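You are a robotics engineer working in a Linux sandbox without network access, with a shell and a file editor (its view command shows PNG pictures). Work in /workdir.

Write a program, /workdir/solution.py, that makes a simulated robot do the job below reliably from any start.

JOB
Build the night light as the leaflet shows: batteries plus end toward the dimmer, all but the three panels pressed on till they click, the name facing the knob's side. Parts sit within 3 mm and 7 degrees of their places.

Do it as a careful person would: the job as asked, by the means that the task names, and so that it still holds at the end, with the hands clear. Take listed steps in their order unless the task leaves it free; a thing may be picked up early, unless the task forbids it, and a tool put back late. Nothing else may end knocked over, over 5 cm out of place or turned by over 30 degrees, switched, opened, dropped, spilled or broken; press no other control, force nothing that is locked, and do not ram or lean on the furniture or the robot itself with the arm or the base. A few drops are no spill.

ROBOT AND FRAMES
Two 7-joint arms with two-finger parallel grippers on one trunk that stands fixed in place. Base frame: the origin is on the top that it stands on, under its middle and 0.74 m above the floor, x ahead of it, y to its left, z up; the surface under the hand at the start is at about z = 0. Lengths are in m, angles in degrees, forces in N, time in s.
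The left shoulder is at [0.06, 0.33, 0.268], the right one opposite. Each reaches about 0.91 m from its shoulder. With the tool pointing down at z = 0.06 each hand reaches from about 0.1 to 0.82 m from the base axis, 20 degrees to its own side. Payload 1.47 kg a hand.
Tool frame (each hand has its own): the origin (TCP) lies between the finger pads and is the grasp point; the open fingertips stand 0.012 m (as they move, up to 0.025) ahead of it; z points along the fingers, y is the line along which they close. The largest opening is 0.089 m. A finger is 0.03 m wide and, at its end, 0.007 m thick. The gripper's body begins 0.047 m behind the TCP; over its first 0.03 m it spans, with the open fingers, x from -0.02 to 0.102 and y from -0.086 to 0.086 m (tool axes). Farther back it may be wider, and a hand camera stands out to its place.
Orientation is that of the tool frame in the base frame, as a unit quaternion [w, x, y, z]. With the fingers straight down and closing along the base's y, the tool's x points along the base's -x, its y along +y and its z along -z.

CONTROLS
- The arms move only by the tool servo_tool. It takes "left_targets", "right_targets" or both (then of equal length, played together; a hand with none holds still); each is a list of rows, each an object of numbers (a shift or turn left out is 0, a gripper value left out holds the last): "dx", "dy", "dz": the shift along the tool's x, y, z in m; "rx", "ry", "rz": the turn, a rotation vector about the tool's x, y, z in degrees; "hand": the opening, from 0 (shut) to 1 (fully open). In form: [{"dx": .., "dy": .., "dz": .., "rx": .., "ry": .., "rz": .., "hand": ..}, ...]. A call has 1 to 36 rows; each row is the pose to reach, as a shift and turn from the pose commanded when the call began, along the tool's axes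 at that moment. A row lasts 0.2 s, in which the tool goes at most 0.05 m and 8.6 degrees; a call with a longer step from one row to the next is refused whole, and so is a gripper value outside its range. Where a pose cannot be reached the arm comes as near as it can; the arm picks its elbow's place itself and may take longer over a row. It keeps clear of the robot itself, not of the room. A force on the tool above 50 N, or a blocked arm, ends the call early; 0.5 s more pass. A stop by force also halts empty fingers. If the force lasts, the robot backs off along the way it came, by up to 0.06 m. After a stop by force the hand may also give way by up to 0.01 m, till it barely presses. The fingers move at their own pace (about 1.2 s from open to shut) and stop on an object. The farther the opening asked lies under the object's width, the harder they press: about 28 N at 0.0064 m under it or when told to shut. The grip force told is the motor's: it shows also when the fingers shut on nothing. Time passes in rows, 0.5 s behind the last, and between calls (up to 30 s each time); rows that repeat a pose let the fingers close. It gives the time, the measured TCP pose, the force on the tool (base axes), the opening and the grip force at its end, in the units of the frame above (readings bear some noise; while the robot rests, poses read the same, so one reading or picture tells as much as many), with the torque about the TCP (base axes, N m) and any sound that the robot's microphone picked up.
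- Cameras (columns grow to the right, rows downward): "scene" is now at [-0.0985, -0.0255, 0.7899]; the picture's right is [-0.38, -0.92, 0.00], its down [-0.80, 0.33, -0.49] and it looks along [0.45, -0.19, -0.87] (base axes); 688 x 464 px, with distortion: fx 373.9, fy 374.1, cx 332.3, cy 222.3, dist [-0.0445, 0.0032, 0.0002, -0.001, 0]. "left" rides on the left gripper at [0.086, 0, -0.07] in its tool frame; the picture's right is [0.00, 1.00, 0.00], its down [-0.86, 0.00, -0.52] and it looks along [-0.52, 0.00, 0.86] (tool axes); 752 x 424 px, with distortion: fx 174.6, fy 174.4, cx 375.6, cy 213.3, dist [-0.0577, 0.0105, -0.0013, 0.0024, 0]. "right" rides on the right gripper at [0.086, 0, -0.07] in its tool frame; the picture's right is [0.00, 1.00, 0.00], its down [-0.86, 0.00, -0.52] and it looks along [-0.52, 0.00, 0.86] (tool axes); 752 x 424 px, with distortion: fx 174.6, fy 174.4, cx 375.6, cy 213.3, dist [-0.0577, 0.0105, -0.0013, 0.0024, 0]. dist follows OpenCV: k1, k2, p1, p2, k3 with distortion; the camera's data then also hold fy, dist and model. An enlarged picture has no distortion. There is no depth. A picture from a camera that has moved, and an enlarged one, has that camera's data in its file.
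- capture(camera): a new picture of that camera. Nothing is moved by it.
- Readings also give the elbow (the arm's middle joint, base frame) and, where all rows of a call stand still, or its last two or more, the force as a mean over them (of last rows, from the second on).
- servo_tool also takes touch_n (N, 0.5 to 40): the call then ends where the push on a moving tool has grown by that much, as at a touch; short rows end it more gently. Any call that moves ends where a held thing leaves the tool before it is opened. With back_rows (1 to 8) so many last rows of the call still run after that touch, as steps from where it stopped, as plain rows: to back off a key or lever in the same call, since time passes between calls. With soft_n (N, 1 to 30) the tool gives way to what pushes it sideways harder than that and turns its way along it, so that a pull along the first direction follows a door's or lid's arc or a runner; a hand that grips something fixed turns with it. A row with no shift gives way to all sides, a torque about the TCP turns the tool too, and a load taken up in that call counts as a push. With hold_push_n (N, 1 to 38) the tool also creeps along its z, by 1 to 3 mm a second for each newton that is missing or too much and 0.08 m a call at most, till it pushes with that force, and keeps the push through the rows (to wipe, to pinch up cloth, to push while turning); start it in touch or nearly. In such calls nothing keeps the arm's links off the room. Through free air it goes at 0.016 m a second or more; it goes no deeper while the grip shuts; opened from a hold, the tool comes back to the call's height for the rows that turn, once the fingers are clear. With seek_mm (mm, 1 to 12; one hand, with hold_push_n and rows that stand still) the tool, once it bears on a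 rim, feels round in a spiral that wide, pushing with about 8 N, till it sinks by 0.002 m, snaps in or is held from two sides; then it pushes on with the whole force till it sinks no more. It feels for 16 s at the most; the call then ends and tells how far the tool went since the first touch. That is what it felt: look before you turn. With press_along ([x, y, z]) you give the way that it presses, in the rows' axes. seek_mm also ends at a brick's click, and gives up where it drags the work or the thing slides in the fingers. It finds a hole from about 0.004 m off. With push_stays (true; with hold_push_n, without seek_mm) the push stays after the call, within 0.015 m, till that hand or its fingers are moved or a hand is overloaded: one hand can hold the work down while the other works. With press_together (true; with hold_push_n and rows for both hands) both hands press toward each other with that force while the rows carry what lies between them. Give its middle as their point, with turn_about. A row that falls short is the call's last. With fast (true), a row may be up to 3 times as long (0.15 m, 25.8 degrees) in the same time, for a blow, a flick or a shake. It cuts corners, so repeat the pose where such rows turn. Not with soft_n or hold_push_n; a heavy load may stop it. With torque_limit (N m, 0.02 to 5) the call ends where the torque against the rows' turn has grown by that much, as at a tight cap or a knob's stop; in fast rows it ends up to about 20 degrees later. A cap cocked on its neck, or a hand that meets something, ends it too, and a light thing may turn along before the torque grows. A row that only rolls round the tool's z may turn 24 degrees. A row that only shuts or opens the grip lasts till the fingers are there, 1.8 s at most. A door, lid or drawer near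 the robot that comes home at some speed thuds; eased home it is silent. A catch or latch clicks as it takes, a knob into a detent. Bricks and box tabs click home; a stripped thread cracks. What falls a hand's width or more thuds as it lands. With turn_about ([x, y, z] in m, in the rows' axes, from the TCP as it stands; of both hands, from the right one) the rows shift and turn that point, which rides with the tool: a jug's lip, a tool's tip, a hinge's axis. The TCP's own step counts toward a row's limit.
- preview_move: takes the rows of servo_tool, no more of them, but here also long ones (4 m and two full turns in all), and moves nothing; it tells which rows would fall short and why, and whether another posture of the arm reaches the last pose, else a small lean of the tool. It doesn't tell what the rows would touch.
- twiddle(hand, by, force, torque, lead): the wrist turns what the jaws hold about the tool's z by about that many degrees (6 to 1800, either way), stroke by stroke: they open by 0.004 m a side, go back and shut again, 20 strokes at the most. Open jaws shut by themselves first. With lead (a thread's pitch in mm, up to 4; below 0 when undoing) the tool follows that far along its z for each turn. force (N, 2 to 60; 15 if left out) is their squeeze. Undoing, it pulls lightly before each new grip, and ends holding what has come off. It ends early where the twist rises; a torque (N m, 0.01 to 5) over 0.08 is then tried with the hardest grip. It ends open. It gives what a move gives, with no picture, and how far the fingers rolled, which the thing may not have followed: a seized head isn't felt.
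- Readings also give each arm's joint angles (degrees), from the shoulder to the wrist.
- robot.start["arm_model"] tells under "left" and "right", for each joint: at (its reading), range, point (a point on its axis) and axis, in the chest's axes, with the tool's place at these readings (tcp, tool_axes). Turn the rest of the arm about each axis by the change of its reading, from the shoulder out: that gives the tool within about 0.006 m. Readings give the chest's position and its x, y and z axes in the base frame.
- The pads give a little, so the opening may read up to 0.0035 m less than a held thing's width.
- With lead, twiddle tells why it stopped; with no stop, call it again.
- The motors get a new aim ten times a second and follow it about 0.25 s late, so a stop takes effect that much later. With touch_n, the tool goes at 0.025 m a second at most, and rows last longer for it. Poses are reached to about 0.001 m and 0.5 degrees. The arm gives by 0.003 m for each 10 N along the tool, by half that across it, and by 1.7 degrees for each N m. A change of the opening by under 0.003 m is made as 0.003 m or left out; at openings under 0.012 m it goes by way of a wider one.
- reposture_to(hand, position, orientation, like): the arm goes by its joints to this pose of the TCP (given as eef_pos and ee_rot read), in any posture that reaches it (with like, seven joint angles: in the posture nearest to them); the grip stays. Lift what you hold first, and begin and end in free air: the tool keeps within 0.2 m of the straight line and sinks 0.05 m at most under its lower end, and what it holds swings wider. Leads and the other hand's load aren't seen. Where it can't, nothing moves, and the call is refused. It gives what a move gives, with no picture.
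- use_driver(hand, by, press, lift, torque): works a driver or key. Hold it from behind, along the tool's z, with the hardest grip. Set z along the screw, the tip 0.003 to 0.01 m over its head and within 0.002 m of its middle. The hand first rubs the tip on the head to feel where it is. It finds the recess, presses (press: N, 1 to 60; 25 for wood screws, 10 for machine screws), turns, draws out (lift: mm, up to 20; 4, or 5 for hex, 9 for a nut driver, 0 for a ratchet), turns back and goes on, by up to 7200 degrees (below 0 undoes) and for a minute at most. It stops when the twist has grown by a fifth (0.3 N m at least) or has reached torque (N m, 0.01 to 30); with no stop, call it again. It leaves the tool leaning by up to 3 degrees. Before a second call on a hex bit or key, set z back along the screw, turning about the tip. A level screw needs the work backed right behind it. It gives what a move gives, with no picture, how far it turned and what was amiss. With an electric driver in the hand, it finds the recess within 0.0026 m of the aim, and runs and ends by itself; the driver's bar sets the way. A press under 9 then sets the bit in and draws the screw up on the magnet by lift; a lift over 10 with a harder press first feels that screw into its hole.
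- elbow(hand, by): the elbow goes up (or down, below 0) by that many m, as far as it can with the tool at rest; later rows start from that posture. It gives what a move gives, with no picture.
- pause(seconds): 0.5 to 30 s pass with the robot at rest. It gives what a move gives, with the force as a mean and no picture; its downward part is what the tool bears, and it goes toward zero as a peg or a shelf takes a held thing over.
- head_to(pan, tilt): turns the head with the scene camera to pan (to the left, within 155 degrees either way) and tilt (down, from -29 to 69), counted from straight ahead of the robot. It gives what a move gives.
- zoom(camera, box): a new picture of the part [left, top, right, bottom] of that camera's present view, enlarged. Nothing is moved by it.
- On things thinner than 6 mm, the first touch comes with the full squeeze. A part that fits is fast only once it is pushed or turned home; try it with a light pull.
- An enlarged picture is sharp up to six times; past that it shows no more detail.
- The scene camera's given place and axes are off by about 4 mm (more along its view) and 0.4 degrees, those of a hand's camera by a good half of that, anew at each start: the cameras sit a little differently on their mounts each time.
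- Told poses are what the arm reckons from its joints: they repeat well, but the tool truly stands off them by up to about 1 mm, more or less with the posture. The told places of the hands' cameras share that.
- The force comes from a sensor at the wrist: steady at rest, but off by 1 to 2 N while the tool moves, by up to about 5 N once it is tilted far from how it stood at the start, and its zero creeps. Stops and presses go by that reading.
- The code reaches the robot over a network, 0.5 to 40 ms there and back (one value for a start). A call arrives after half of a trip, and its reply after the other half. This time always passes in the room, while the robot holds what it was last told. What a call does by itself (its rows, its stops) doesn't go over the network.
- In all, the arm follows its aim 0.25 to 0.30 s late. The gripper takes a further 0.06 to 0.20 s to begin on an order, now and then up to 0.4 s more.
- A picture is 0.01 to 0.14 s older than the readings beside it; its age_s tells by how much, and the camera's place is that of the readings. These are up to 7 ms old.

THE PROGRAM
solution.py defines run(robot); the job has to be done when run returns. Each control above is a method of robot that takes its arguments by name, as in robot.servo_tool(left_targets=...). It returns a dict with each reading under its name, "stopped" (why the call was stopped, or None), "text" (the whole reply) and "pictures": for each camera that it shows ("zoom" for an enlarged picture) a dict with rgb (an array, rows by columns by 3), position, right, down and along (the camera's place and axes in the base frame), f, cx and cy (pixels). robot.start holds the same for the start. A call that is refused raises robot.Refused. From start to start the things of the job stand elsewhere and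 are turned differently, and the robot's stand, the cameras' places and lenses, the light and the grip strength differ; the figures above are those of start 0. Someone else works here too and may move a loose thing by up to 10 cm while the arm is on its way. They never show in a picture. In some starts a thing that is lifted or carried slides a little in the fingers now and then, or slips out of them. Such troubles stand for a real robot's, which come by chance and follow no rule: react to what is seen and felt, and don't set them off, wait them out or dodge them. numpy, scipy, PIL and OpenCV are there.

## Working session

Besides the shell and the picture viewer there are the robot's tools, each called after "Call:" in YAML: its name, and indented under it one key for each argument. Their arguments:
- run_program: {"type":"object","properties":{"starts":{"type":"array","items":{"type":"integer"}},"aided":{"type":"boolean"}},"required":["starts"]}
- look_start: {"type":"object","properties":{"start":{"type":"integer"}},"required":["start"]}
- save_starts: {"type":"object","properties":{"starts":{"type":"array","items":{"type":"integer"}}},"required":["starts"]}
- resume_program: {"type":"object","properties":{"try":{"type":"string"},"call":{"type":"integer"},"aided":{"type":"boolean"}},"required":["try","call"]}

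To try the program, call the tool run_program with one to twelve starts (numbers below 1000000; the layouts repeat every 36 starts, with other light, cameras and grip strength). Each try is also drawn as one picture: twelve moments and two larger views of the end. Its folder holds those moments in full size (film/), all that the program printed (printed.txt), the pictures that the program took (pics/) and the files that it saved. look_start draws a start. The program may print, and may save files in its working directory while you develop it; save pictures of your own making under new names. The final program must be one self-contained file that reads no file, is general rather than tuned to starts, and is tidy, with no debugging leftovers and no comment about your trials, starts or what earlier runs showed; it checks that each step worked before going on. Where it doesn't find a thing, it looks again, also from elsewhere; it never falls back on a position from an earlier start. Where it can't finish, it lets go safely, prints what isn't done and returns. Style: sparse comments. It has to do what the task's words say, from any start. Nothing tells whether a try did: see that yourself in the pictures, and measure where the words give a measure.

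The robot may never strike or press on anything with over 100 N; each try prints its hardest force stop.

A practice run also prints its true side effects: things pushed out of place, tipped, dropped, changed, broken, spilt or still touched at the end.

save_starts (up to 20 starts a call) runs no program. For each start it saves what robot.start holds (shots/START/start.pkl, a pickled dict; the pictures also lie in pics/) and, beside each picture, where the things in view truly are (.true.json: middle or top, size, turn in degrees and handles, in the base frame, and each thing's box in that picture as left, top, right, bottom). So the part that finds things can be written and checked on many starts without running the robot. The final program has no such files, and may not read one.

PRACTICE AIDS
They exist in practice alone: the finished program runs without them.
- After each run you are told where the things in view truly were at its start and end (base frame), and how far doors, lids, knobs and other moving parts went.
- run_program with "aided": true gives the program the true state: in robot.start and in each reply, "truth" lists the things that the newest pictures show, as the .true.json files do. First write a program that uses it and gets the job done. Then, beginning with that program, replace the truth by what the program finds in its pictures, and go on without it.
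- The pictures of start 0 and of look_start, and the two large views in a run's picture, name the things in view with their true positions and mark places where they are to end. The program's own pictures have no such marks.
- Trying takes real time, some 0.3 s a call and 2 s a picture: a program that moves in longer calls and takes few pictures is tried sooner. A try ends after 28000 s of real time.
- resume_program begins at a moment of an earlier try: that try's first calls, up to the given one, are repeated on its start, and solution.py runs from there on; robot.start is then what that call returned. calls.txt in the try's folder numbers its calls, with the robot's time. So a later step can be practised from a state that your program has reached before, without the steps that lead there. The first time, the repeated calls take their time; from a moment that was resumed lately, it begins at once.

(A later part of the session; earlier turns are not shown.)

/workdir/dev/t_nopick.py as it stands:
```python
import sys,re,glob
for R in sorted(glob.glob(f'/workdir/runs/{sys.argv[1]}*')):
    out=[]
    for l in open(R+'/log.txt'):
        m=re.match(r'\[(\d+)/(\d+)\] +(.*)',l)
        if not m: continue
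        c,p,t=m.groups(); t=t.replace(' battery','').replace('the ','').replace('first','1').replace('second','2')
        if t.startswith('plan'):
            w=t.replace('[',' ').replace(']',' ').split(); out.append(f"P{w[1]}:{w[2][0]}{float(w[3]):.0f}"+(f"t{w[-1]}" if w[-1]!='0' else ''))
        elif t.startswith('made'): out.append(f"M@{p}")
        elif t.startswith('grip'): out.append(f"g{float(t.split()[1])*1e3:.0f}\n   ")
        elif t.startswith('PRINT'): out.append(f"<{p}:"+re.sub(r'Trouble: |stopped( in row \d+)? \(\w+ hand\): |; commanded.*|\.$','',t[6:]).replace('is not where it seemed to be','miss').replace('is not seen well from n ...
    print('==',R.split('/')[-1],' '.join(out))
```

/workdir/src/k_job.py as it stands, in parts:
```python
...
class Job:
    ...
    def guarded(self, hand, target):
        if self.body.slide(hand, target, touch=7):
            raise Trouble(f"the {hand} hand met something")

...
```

```bash
cd /workdir && sed -i 's/out.append(f"g{float(t.split()\[1\])\*1e3:.0f}\\n   ")/out.append(f"g{float(t.split()[1])*1e3:.0f}")\n        elif t.startswith("DROP"): out.append("\\n  D")/' dev/t_nopick.py && python3 dev/t_nopick.py 048 | sed 's/ hand met something/ met/g' | grep -v "^  D M@[0-9]* \(P[12]:[lr]-\?[0-9]*\(t[0-9]*\)\? g[0-9]* \?\)*$" | cut -c1-420
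```

```text
== 048_start1 P1:l19 g14 
  D <14:left tool> <17:1 miss> M@27 P1:l12 g14 
  D <31:left tool> M@34 P1:l-16 g49 P1:l19 g14 
  D <41:left tool> M@44 P1:r6 g14 P2:l19 g14 
  D <55:left tool> M@58 P2:l-8 g49 P2:l19 g14 
  D <64:left tool> <67:2 miss> M@77 P2:l-14 g14 P2:l19 g14 
  D <83:left tool> M@86 M@89 P2:r-13 g14 P2:l19 g14
== 048_start11 P1:r19 g14 
  D <14:left tool> M@17 <20:1 miss> <30:1 miss> M@40 <40:nohand 1> <40:nohand 1> <47:nohand 1> <54:nohand 1> <61:nohand 1> <61:nohand 1> <61:nohand 1> <68:nohand 1> <75:nohand 1> <82:nohand 1> P2:l18 g14 
  D <86:left tool> M@89 M@92 P2:l-10 g14 P2:l18 g14 
  D <98:left tool> M@101 P2:l18 g14 
  D <105:left tool> M@108 P2:l-16 g14 P2:l18 g14
== 048_start12 Pbase:l15 P1:r17 g14 
  D <15:left tool> M@18 <21:1 miss> M@31 P1:r-12 g49 P1:r17 g14 
  D <37:left tool> M@40 M@42 <42:nohand 1> <42:nohand 1> <49:nohand 1> <56:nohand 1> <63:nohand 1> <63:nohand 1> <63:nohand 1> <70:nohand 1> <77:nohand 1> <84:nohand 1> P2:l15 g14 
  D <88:left tool> <91:2 miss> <107:2 is not found> <123:2 is not found> <138:2 is not found> <152:2 is not found> <165:2 is not found> <181:2 is not found> <197:2 is not found> <212:2 is not found> <226:2 is not found> <239:2 is not found>
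== 048_start14 P1:r18 g14 
  D <13:left tool> M@16 P1:r1 g14 
  D <20:left tool> <23:1 miss> M@33 P1:r-9 g49 P1:r19 g14 
  D <39:left tool> <42:1 miss> M@52 P1:r14 g14 P2:r15 g14 
  D <63:left tool> <66:2 miss> <76:2 miss> <86:2 miss> <96:2 miss> <106:2 miss> <116:reposture_to was refused: it found no wa> M@119 P2:l8t12 g14 
  D <123:left tool> M@126 P2:l-10 g14 P2:l14 g14 
  D <132:left tool> M@135 P2:l-15 g14 P2:l14 g14
== 048_start20 P1:r19 g14 
  D <14:left tool> M@17 P1:r20 g14 
  D <21:left tool> <24:1 miss> <34:1 miss> <44:1 miss> M@55 <55:nohand 1> <55:nohand 1> <63:nohand 1> <77:nohand 1> <85:nohand 1> <85:nohand 1> <85:nohand 1> <93:nohand 1> <101:nohand 1> P1:s0t30 M@118 P1:r-31t30 g14 P1:l19 g14 
  D <124:left tool> M@127 P1:r-18 g14 P1:r19 g14 P2:r19 g14 
  D <140:left tool> M@143 M@146 P2:l-5t12 g13 
  D <150:left tool> <153:2 miss> M@163 P2:s0 M@166 P2:l-10 g49 P2:l19 g14 
  D <172:left tool> M@175 P2:l-15 g14 P2:l20 g14
== 048_start27 P1:r19 g14 
  D <15:left tool> <18:1 miss> M@28 P1:r-11 <30:1 miss> <40:1 miss> M@50 P1:l-11 <52:1 miss> <62:1 miss> <75:1 miss> <88:1 miss> <101:1 miss> <114:1 miss> <127:1 miss> <127:nohand 2> <127:nohand 2> P2:r19 g14 
  D <138:left tool> M@141 M@144 P2:r16 g14 
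  D <148:left tool> M@151 P2:r5 g14 
  D <155:left tool> M@158 M@161 P2:r-16 g14 P2:r20 <165:2 unwell> P2:r19 <167:2 diff> P2:r19 g14
== 048_start5 P1:r19 g14 
  D <13:left tool> M@16 P1:r6 g14 
  D <20:left tool> M@23 M@26 P1:l19 g14 
  D <30:left tool> M@33 P1:r5 g14 P2:r20 g14 
  D <44:left tool> M@47 M@50 P2:r20 g14 
  D <54:left tool> <57:2 miss> M@67 P2:r-9 g49 P2:r19 g14 
  D <73:left tool> M@76 M@79 P2:r4 g14
== 048_start9 P1:r19 g14 
  D <14:left tool> M@17 P1:r-6 g49 P1:r19 g14 
  D <23:left tool> M@26 P1:l-16 g14 P1:l20 g14 
  D <32:left tool> M@35 P1:l5 <37:left met> P1:l5 g14 P2:l19 g14 
  D <48:left tool> M@51 M@54 P2:l-6 g14 P2:l20 g14 
  D <60:left tool> M@63 M@66 P2:r-3t12 g14 
  D <70:left tool> M@73 M@76 P2:l-8 g49 P2:l19 g14
```

```bash
cd /workdir && ls && ls dev src exp runs | head -150
```

```text
dev
exp
pics
runs
shots
solution.py
src
start0
dev:
brief.py
brief.sh
build.py
cal.py
cal2.py
cal3.py
cal4.py
cal5.py
cam.pkl
cam27.pkl
cases.py
cells.py
cells047.pkl
drops.py
e15.py
e16.py
e17.py
e18.py
e19.py
e20.py
env.py
fallen.pkl
fallen024.pkl
fallen027.pkl
fd.pkl
feas.py
feas2.py
final.py
last.sh
lay.py
lib0.py
loads.pkl
m_base.py
m_rest.py
meas.py
mock.py
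mock2.py
mont.py
ortho.py
ov.py
plotlay.py
show.py
sub.py
t1.py
t10.py
t11.py
t12.py
t13.py
t14.py
t15.py
t16.py
t2.py
t3.py
t4.py
t5.py
t6.py
t7.py
t8.py
t9.py
t_300.py
t_300b.py
t_300c.py
t_300d.py
t_300e.py
t_alias.py
t_anchor.py
t_c40.py
t_cell.py
t_cellplan.py
t_cover.py
t_coverstat.py
t_face.py
t_foot.py
t_gl2.py
t_glimpse.py
t_high.py
t_ik.py
t_k.py
t_k2.py
t_k3.py
t_k4.py
t_k5.py
t_k6.py
t_load.py
t_load2.py
t_load3.py
t_low.py
t_m23.py
t_map.py
t_n.py
t_nopick.py
t_paths.py
t_room.py
t_s.py
t_side.py
t_side2.py
t_side3.py
t_slips.py
t_swing.py
t_tumble.py
t_way.py
t_white.py
tables.pkl
vw.py

exp:
c1.py
c2.py
common.py
dbg.py
drop.py
e1.py
e2.py
e3.py
e4.py
e5.py
e6.py
mode_all.py
mode_cells.py
mode_collect.py
mode_collect2.py
mode_height.py
mode_over.py
mode_panels.py
mode_roll.py
mode_seat.py
mode_swing.py
prev.py
probe.py
quiet.py

runs:
002_start1
004_start0
005_start27
006_start27
007_start27
008_start27
009_start27
010_start27
011_start27
012_start27
013_start27
014_start14
014_start5
014_start8
015_start0
015_start1
015_start10
```

```bash
cd /workdir && cat dev/final.py && wc -l src/* && cp -r src /tmp/src_e20
```

```text
import glob,re,ast,sys,builtins,collections
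text=''.join(open(f).read() for f in sorted(glob.glob('/workdir/src/*.py')))
text=''.join(l for l in text.splitlines(True) if not re.match(r'\s*(log|report)\(',l))
open('/workdir/solution.py','w').write(text)
tree=ast.parse(text)
loads=collections.Counter([n.id for n in ast.walk(tree) if isinstance(n,ast.Name) and isinstance(n.ctx,ast.Load)]+[n.attr for n in ast.walk(tree) if isinstance(n,ast.Attribute) and isinstance(n.ctx,ast.Load)])
top=set()
for n in tree.body:
    if isinstance(n,(ast.FunctionDef,ast.ClassDef)): top.add(n.name)
    if isinstance(n,ast.Assign): top|={x.id for t in n.targets for x in ast.walk(t) if isinstance(x,ast.Name)}
    if isinstance(n,(ast.Import,ast.ImportFrom)): top|={a.asname or a.name for a in n.names}
print('unused top',[t for t in top if not loads[t]])
print('unused methods',[f.name for c in tree.body if isinstance(c,ast.ClassDef) for f in c.body if isinstance(f,ast.FunctionDef) and not loads[f.name] and f.name[0]!='_'])
print('unused attrs',{n.attr for n in ast.walk(tree) if isinstance(n,ast.Attribute) and isinstance(n.ctx,ast.Store) and not loads[n.attr]})
for f in [g for n in tree.body for g in ([n] if isinstance(n,ast.FunctionDef) else n.body if isinstance(n,ast.ClassDef) else []) if isinstance(g,ast.FunctionDef)]:
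    st={n.id for n in ast.walk(f) if isinstance(n,ast.Name) and isinstance(n.ctx,ast.Store)}|{a.arg for n in ast.walk(f) if isinstance(n,ast.arguments) for a in n.args+[x for x in (n.vararg,n.kwarg) if x]}|{n.name for n in ast.walk(f) if isinstance(n,(ast.FunctionDef,ast.ExceptHandler)) and n is not f and n.name}
    ld={n.id for n in ast.walk(f) if isinstance(n,ast.Name) and isinstance(n.ctx,ast.Load)}
    if st-ld-{'_'}: print('unused in',f.name,st-ld-{'_'})
    if ld-st-top-set(dir(builtins)): print('UNDEFINED in',f.name,ld-st-top-set(dir(builtins)))
print(len(text.splitlines()),'lines; longest',sorted(map(len,text.splitlines()))[-8:], 'over 130:',sum(len(l)>130 for l in text.splitlines()))
    84 src/a_geom.py
   285 src/b_solids.py
   121 src/c_arms.py
   181 src/d_parts.py
   306 src/e_room.py
   119 src/f_body.py
   159 src/g_search.py
    75 src/h_eyes.py
   248 src/i_plans.py
   353 src/j_finder.py
   471 src/k_job.py
  2402 total
```

```bash
cd /workdir && python3 dev/final.py && cat src/k_job.py
```

```text
unused top ['run']
unused methods []
unused attrs set()
2383 lines; longest [127, 127, 127, 127, 128, 128, 129, 129] over 130: 0


# ---------------------------------------------------------------- the job

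GIVE = 0.5 * MM
# Where a hand may look from: x, y toward its own side, and the way that its camera faces.
VANTAGES = ((0.3, 0.56, 180), (0.3, 0.08, 180), (0.3, 0.4, 0), (0.28, 0.05, 0), (0.36, 0.3, 180))


def nudges(crosswise):
    """In mm along and across the base: where a part is tried in turn, spread out along the base or else across it."""
    spots = itertools.product(1.2 * np.arange(-4, 5), 0.8 * np.arange(-6, 7))
    return sorted(spots, key=lambda xy: 2.5 * abs(xy[0]) + abs(xy[1]) if crosswise else abs(xy[0]) + 1.2 * xy[1] ** 2)


class Job:
    def __init__(self, robot):
        self.body = Body(robot)
        self.room, self.eyes = self.body.room, Eyes(self.body)
        self.finder, self.planner = Finder(self.eyes), Planner(self.room)
        self.hand = self.column = self.grasp = self.origin = None
        self.clicks = self.tries = self.misses = self.slides = 0

    # ---- getting about

    def park(self, hand, *also):
        balls = np.vstack([self.room.standing(other(hand)), *also])
        self.body.travel(hand, self.room.rest_for(hand, balls)[0])

    def go(self, column):
        """Takes a hand to the top of its column, with the other arm out of the way."""
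        hand, partner = column.hand, other(column.hand)
        if not self.room.load[hand]:
            self.body.grip(hand, min(column.opening, self.room.opening[hand]))
        rest, gap = self.room.rest_for(partner, np.vstack([column.balls, self.room.standing(hand)]))
        if gap < LEAST_ROOM or self.room.way(partner, rest) is None:
            rest = self.room.rest_for(partner, column.balls)[0]
            self.park(hand, self.room.swept(partner, rest, self.room.opening[partner], self.room.load[partner]))
        self.body.travel(partner, rest)
        self.body.travel(hand, column.posture)
        self.column = column

    def guarded(self, hand, target):
        if self.body.slide(hand, target, touch=7):
            raise Trouble(f"the {hand} hand met something")

    def step_aside(self, hand, name, reaches=(0.085, 0.06), low=0.0):
        """Moves sideways for a better view of a thing, where the hand can also go lower; returns the step and that depth."""
        tool, points = self.body.tool[hand], apply(self.room.poses[name], balls_round(name)[:, :3])
        options = [(self.eyes.sight(hand, tool, points) / 2 - 0.2, np.zeros(3), 0.0)]
        for depth, reach, yaw in itertools.product({low, low / 2, 0.0}, reaches, range(0, 360, 45)):
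            step = reach * turn("z", yaw) @ unit(tool[:3, 1] * (1, 1, 0))
            stops = [frame(step) @ tool, frame(step - depth * UP) @ tool]
            sight, gap = min(self.eyes.sight(hand, stop, points) for stop in stops), self.room.straight(hand, *stops)
            cost = 0.2 * np.sin(np.radians(yaw)) ** 2 + 3 * abs(reach - reaches[0]) + 3 * (low - depth)
            options.append(gap > LEAST_ROOM and (min(sight, 0.7) + 2 * min(gap, ENOUGH_ROOM) - cost, step, depth))
        _, step, depth = best_of(options)
        if step.any():
            self.guarded(hand, frame(step) @ tool)
        return step, depth

    def rise(self, hand):
        """Straight up to the travel height, and clear of what stands near."""
        balls = self.room.standing(hand)[len(self.room.arms[hand].ball_link):]
        height = CELL_HEIGHT if self.room.carries_cell(hand) else self.room.travel_height(self.body.tool[hand][:3, 3])
        height -= np.min(balls[:, 2] - balls[:, 3])
        if height > 0.008:
            self.body.nudge(hand, height * UP)

    def bear_down(self, hand, aim, force, depth, till_click=False):
        """Lowers the tool in steps, by depth at most, till it pushes with force, and eases off again.
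        Returns how far over aim it got, or None if it met nothing."""
        start, zero, clicks = self.body.tool[hand][2, 3], self.body.force[hand], self.body.clicks
        # The arm gives askew, so a straight push has to be aimed a little toward its shoulder.
        inward = unit((self.room.arms[hand].shoulder - self.body.tool[hand][:3, 3]) * (1, 1, 0))
        foot = self.room.load[hand][1][:, 3] if self.room.load[hand] else (0, 0, 0, 1)
        strain, felt = np.zeros(3), np.zeros(3)
        for _ in range(50):
            if felt[2] < 2:
                step, strain = -2.2 * MM * UP, np.zeros(3)
            else:
                step = min(force + 1.5 - felt[2], 7) * GIVE * (0.4 * inward - UP)
            if np.linalg.norm(felt) < 1.3:
                step[:2] += 0.7 * (aim - self.body.tool[hand])[:2] @ foot
            elif np.linalg.norm(felt[:2]) > 1.2:
                step[:2] += GIVE / 2 * felt[:2]
            self.body.nudge(hand, step)
            strain, felt = strain + step, self.body.force[hand] - zero
            log('     down', np.round((self.body.tool[hand] - aim)[:3, 3] @ levelled(aim, 0)[:3, :3] * 1e3, 1), np.round(felt @ levelled(aim, 0)[:3, :3], 1), self.body.clicks, level=1.5)
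            if felt[2] >= force or start - self.body.tool[hand][2, 3] > depth or till_click and self.body.clicks > clicks:
                break
        height = self.body.tool[hand][2, 3] - aim[2, 3]
        log('   rests at', round(height * 1e3, 1), round(felt[2], 1))
        if felt[2] > 2:
            self.body.nudge(hand, -strain * min(1, felt[2] * GIVE / -strain[2]), step=0.006)
        return height if felt[2] > 2 else None

    # ---- finding

    def survey(self):
        views = [self.eyes.view(camera, picture) for camera, picture in self.eyes.lens.items()]
        self.room.poses["table"] = find_table(views)
        self.room.poses["leaflet"] = candidates(views, "leaflet", (0.25, 0.85, -0.6, 0.6), yaws=range(-150, -25, 2))[0][1]
        self.finder.missing.update(THINGS)

    def search(self, needed):
        """Looks for what is missing with the scene camera, then with the hands' cameras."""
        free = [hand for hand in HANDS if not self.room.load[hand]]
        for hand in HANDS:
            self.park(hand)
        for hand in free:
            self.body.grip(hand, FULL_OPENING)
            if hand not in self.eyes.calibrated:
                self.eyes.calibrate(hand)
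        if self.room.is_covered():
            self.finder.missing.discard("base")
        self.finder.take_stock(self.eyes.overview())
        for (x, y, yaw), hand in itertools.product(VANTAGES, reversed(free)):
            if not self.finder.missing & {"base", *ORDER}:
                break
            tool = pointing_down((x, y * np.sign(self.room.arms[hand].shoulder[1]), 0.27), yaw)
            column = self.room.column(hand, tool, 0, FULL_OPENING)
            if column:
                self.go(column)
                ground = apply(tool, list(itertools.product((-0.25, 0.12), (-0.25, 0.25), [0.27])))
                self.finder.take_stock([self.eyes.zoom_on(hand, ground)])
        for name in self.finder.missing & {*ORDER}:
            self.finder.lose(name)
        if self.finder.missing & needed:
            raise Trouble(f"the {min(self.finder.missing & needed)} is not found")

    def look_round(self, middle, reach, height):
        """Views of a place from up to three sides."""
        views = []
        for side in (0, 120, 240):
            hands = sorted(HANDS, key=lambda hand: hand != (self.column and self.column.hand))
            tools = [pointing_down(middle + turn("z", yaw) @ (-back, 0, height), yaw)
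                     for back in (0.05, 0.14) for yaw in (side, side + 35, side - 35)]
            columns = (self.room.column(hand, tool, 0, FULL_OPENING) for hand in hands for tool in tools)
            column = next(filter(None, columns), None)
            if column:
                self.go(column)
                self.body.grip(column.hand, FULL_OPENING)
                views.append(self.eyes.zoom_on(column.hand, middle + np.vstack([np.eye(3), -np.eye(3)]) * (reach, reach, 0.06)))
        return views

    def examine(self, name):
        """Finds out how an upset part lies. A panel may turn out to be in its slot."""
        middle = middle_of(name, self.room.poses[name])
        height = max(self.room.travel_height(middle) + 0.025, 0.21 if name in PLAIN else 0.17)
        views = self.look_round(middle * (1, 1, 0) + 0.02 * UP, 0.1 + BULK[name][0][1].max(), height)
        if not views:
            self.finder.miss(name)
        self.finder.make_out(views, name)
        if name in PANELS and name not in self.finder.upset:
            seats = [self.room.seat(name) @ flat(0, 0, 0, yaw) for yaw in (0, 180)[:1 + (name != "name")]]
            if any(np.all(np.less(gap_between(seat, self.room.poses[name]), (2 * MM, 4))) for seat in seats):
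                self.room.built.append(name)
                self.room.done.append(name)

    # ---- handling

    def holds(self):
        return max(self.grasp.width - 4 * MM, 1.5 * MM) < self.room.opening[self.hand] < self.grasp.width + 2.5 * MM

    def held(self):
        """The grasp as it is now."""
        return self.grasp._replace(pose=inv(self.room.load[self.hand][1]))

    def shove(self, name):
        """Drags a part that can't be taken into the open, under the shut fingertips."""
        pose = self.room.poses[name]
        way = not holder_of(name, pose) and not self.room.is_seated(name, pose) and self.planner.to_shove(name)
        if not way:
            raise Trouble(f"no hand can take the {name}")
        column, aim, step = way
        log('plan', name, 'shove', 0, step, round(lean_of(aim)))
        self.go(column)
        self.body.grip(column.hand, 0)
        self.finder.upset.add(name)
        self.guarded(column.hand, raised(aim, 0.016))
        self.bear_down(column.hand, aim, 2, 0.024)
        self.body.nudge(column.hand, -4 * GIVE * UP)
        self.body.nudge(column.hand, step, step=0.005, touch=12)
        self.room.poses[name] = frame(step) @ pose
        self.rise(column.hand)

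    def approach(self, plan):
        """Brings a hand over what it is to take, with its jaws ready."""
        hand = plan.column.hand
        self.go(plan.column)
        if hand not in self.eyes.calibrated:
            self.body.grip(hand, FULL_OPENING)
            self.eyes.calibrate(hand)
        self.body.grip(hand, plan.grasp.entry)

    def make_room(self, plan, step):
        """Slides the base away from the robot, on which the cover would catch."""
        hand, grasp = plan.column.hand, plan.grasp
        log('plan base', hand, round(plan.merit * 1e3, 1), grasp.pose[:3, 3] * 1e3, step * 1e3, 0)
        self.slides += 1
        self.approach(plan)
        self.finder.measure_anchor(self.finder.spot(hand, "base"), 2, 1)
        for height in (0.06, 0.008, 0.0):
            self.guarded(hand, raised(self.room.poses["base"] @ grasp.pose, height))
        self.body.grip(hand, 0)
        self.body.nudge(hand, step, step=0.005, touch=12)
        self.room.note("base", levelled(self.body.tool[hand] @ inv(grasp.pose), 0))
        self.body.grip(hand, grasp.entry)
        self.rise(hand)
        self.finder.spot(hand, "base")

    def pick(self, name):
        plan = self.misses < 3 and self.planner.to_fetch(name)
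        if not plan and any(self.room.barred.values()):
            self.room.unbar()
            plan = self.misses < 3 and self.planner.to_fetch(name)
        if not plan:
            self.misses = 0
            return self.shove(name)
        hand, grasp, poses = plan.column.hand, plan.grasp, self.room.poses
        log('plan', name, hand, round(plan.merit * 1e3, 1), grasp.pose[:3, 3] * 1e3, round(lean_of(grasp.pose)))
        self.hand, self.grasp, self.misses = hand, grasp, self.misses + 1
        self.approach(plan)
        if name in GAUGED or not stands(name, poses[name]):
            self.step_aside(hand, name)
        views = [self.finder.spot(hand, name)]
        pose = self.room.poses[name]
        self.guarded(hand, raised(pose @ grasp.pose, self.room.climb(name, pose)))
        tips = np.min(apply(pose @ grasp.pose, finger_balls(grasp.entry)[:, :3])[:, 2]) - 0.004
        self.guarded(hand, raised(pose @ grasp.pose, corners_of(name, pose)[:, 2].max() + 0.018 - tips))
        views.append(self.eyes.zoom_on(hand, corners_of(name, pose, 0.008)))
        self.finder.measure_lying(views, name)
        report('near', self, name)
        pose = self.room.poses[name]
        for back in (0.012 + 0.035 * abs((pose @ grasp.pose)[2, 1]), 0.003):
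            self.guarded(hand, pose @ grasp.pose @ frame((0, 0, -back)))
        # The corner of a slanted finger may just reach the table.
        if self.body.slide(hand, pose @ grasp.pose, touch=7):
            self.body.nudge(hand, 1.5 * MM * UP)
        self.body.grip(hand, 0)
        log('   grip', self.room.opening[hand])
        if not self.holds():
            self.body.grip(hand, grasp.entry)
            raise Trouble(f"the fingers missed the {name}")
        slack = untwist(inv(self.body.tool[hand]) @ pose @ grasp.pose) * (1, 0, 1, 0, 1, 0)
        self.room.load[hand] = name, twist(slack) @ inv(grasp.pose)
        self.origin, self.tries, self.misses = self.room.poses.pop(name), 0, 0
        self.body.nudge(hand, 0.016 * UP, step=0.008)
        self.rise(hand)

    def let_go(self, pose):
        hand = self.hand
        self.room.poses[self.room.load[hand][0]], self.room.load[hand] = pose, None
        self.body.grip(hand, self.grasp.release)
        self.body.shift(hand, frame((0, 0, -0.012)), step=0.006)

    def to_put(self, place):
        return self.planner.to_put(self.room.load[self.hand][0], self.hand, self.held(), place)

    def set_down(self, places):
        """Sets the part on the first of places that it can be brought to."""
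        name, hand = self.room.load[self.hand][0], self.hand
        place = next(filter(self.to_put, places), None)
        if place is None:
            self.room.unbar()
            raise Trouble(f"the {name} can be set down nowhere")
        put = self.to_put(place)
        log('set down', name, stage_of(name, place), place[:3, 3].round(3))
        target = place @ put.twin @ self.held().pose
        self.go(put.column)
        self.guarded(hand, raised(target, 0.016))
        self.bear_down(hand, target, 3, 0.024)
        self.let_go(settled(name, place @ put.twin))
        self.rise(hand)

    def look_close(self, name):
        hand, anchor, seat = self.hand, self.room.anchor, self.room.seat(name)
        points = np.vstack([corners_of(anchor, self.room.poses[anchor], 0.004),
                            corners_of(name, self.body.tool[hand] @ self.room.load[hand][1], 0.004)])
        reach = 0.1 if name in ("cover", "strip") else 0.055
        view = self.eyes.zoom_on(hand, apply(seat, np.clip(apply(inv(seat), points), (-reach, -1, -1), (reach, 1, 1))))
        self.finder.measure_load(hand, view)
        self.finder.measure_anchor(view, 1.5, 0.3)
        report('close', self, anchor)

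    def gauge(self, name, target):
        """Feels how low the part hangs in the fingers by setting it on the cover beside its seat."""
        hand, seat = self.hand, self.room.seat(name)
        spots = [(-30, 0, -1), (0, 24, -1), (19, 0, -1)] if name == "knob" else [(0, 8, 12), (0, -8, 12)]
        aims = [frame(seat[:3, :3] @ spot * MM) @ target for spot in spots]
        aim = max(aims, key=lambda aim: min(self.room.gap_at(hand, aim), 0.008))
        self.guarded(hand, raised(aim, 0.018))
        lower = self.bear_down(hand, aim, 2.5, 0.024)
        if lower is None:
            raise Trouble(f"the {name} has not met the cover")
        tool = self.body.tool[hand]
        self.room.load[hand] = name, inv(tool) @ raised(tool @ self.room.load[hand][1], -lower)
        self.body.nudge(hand, 0.014 * UP)

    def insert(self, name, target, over):
        """Lowers the part from so far over its seat, trying round about where it meets a rim. True if it went in."""
        hand, part, seat, self.clicks = self.hand, HANDLING[name], self.room.seat(name), self.body.clicks
        # A hand that slants across the base sees badly how far off things are in that direction.
        crosswise = abs(target[:3, 2] @ seat[:3, 1]) > 0.45
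        for nudge in nudges(crosswise)[:35 if name in PANELS and (crosswise or self.tries > 1) else 11]:
            aim = frame(seat[:3, :2] @ nudge * MM) @ target
            self.guarded(hand, raised(aim, over))
            height = self.bear_down(hand, aim, 6, over + (0.009 if name in PANELS else 0.004))
            if height is None:
                break
            if height < part.rests * MM or self.body.clicks > self.clicks:
                return True
            over = max(height, part.meets * MM) + 0.005
            self.body.nudge(hand, (over + 0.003 - height) * UP)
        return False

    def place(self, name):
        """One try at bringing the held part into its seat."""
        hand, part = self.hand, HANDLING[name]
        if self.grasp.final:
            self.finder.measure_load(hand)
        put = self.to_put(self.room.seat(name))
        if not put or self.tries >= 2 and name not in PANELS:
            return self.set_down(self.planner.stopovers(name, self.origin, self.to_put))

        def target(height=0.0):
            return raised(self.room.seat(name) @ put.twin @ self.held().pose, height)

        self.go(put.column)
        step, near = np.zeros(3), (part.meets + 24) * MM
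        if name == "cover":
            step, depth = self.step_aside(hand, "base", (0.105, 0.085, 0.13), TRAVEL_HEIGHT - 0.064)
            near = self.room.climb(name, self.room.seat(name)) - depth
        self.finder.measure_anchor(self.finder.spot(hand, self.room.anchor), 2, 1)
        self.tries += 1
        self.guarded(hand, frame(step) @ target(near))
        self.look_close(name)
        if not self.holds():
            raise Trouble(f"the {name} has left the fingers")
        if name in GAUGED:
            self.gauge(name, target())
        elif step.any():
            self.guarded(hand, frame(step) @ target(near))
        over = near if name == "cover" else (part.meets + 11) * MM
        if not self.insert(name, target(), over):
            raise Trouble(f"the {name} has not gone in")
        self.let_go(self.room.seat(name) @ put.twin)
        if name != "name" or put.twin[1, 1] > 0:
            self.room.built.append(name)
        self.tries = 0
        self.rise(hand)

    def press(self, name):
        """Presses the part home with the shut fingertips."""
        plan, rests = self.planner.to_press(name), HANDLING[name].rests * MM
        if not plan:
            raise Trouble(f"no hand reaches the {name} to press it")
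        hand = plan.column.hand
        self.go(plan.column)
        self.finder.confirm(hand, [name])
        self.body.grip(hand, 0)
        aim = self.room.seat(name) @ plan.grasp.pose
        for height in (0.012, 0.003):
            self.guarded(hand, raised(aim, rests + height))
        height = self.bear_down(hand, aim, 46, rests + 0.0065, till_click=True)
        self.body.nudge(hand, 0.01 * UP)
        self.rise(hand)
        self.tries += 1
        if self.body.clicks == self.clicks:
            if self.tries < 2:
                raise Trouble(f"the {name} has not clicked")
            if height is None or height > 2 * MM:
                self.finder.take_back(name)
                raise Trouble(f"the {name} sits askew")
            print(f"The {name} is pressed fully down, but no click was heard.")

    def advance(self, name):
        """Takes the next step with this part."""
        needed = {self.room.anchor, name}
        if self.finder.missing & needed:
            self.search(needed)
        elif any(self.room.load.values()):
            self.place(name)
        elif name in self.finder.upset:
            self.examine(name)
        elif self.slides < 3 and (way := self.planner.to_make_room()):
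            self.make_room(*way)
        elif name not in self.room.built:
            self.pick(name)
        else:
            if name in PANELS:
                self.step_aside(self.hand, name)
                self.finder.confirm(self.hand, [part for part in self.room.built if part in PANELS])
            elif self.body.clicks == self.clicks:
                self.press(name)
            self.room.done.append(name)

    def recover(self):
        """Takes the hands up. A load that is gone is first looked for under the place where it left the fingers."""
        self.body.call("pause", seconds=1.5)
        if any(self.room.load.values()) and not self.holds():
            (name, load), self.room.load[self.hand] = self.room.load[self.hand], None
            self.room.poses[name] = levelled(frame(middle_of(name, self.body.tool[self.hand] @ load)), 0)
            self.finder.upset.add(name)
        for hand in HANDS:
            with contextlib.suppress(Trouble):
                self.rise(hand)

    def give_up(self):
        """Sets down what is held: on a free place, else where it came from, else where the hand is."""
        for _ in range(3):
            if not any(self.room.load.values()):
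                return
            name, load = self.room.load[self.hand]
            try:
                places = [self.planner.free_places(name, stage) for stage in (0, stage_of(name, self.origin))]
                self.set_down(itertools.chain(*places, [self.origin]))
            except Trouble:
                self.recover()
        if any(self.room.load.values()):
            self.body.nudge(self.hand, -self.body.tool[self.hand][2, 3] * UP, step=0.005, touch=4)
            self.let_go(self.body.tool[self.hand] @ load)
            self.rise(self.hand)

    def rethink(self, name):
        """Has the last posture avoided and, with empty hands, the work looked for afresh."""
        if not any(self.room.load.values()):
            self.finder.missing.update({name} & set(self.room.poses) - set(self.room.built), [self.room.anchor])
        if self.column:
            self.room.barred[self.column.hand].append(self.column.posture)

    def fit_in(self, name):
        troubles, self.misses = [], 0
        self.room.unbar()
        for _ in range(60):
            empty = not any(self.room.load.values())
            try:
                self.advance(name)
                if name in self.room.done:
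                    return True
                if empty and any(self.room.load.values()):
                    troubles = []
            except MISHAPS as trouble:
                troubles.append(str(trouble))
                print(f"Trouble: {trouble}.")
                self.recover()
                if troubles.count(str(trouble)) >= 5:
                    break
                if troubles.count(str(trouble)) >= 2:
                    self.rethink(name)
        self.give_up()
        return False

    def build(self):
        self.survey()
        for name in ORDER + 2 * PANELS:
            fitted = name in self.room.done or self.fit_in(name)
            if not fitted and name not in PANELS and not self.fit_in(name):
                return


def run(robot):
    job = Job(robot)
    for step in (job.build, job.give_up, *(functools.partial(job.park, hand) for hand in HANDS * 2)):
        try:
            step()
        except MISHAPS as trouble:
            print(f"Trouble: {trouble}.")
    undone = [name for name in ORDER if name not in job.room.done]
    print(f"Not done: {', '.join(undone)}." if undone else "The night light is built.")
```

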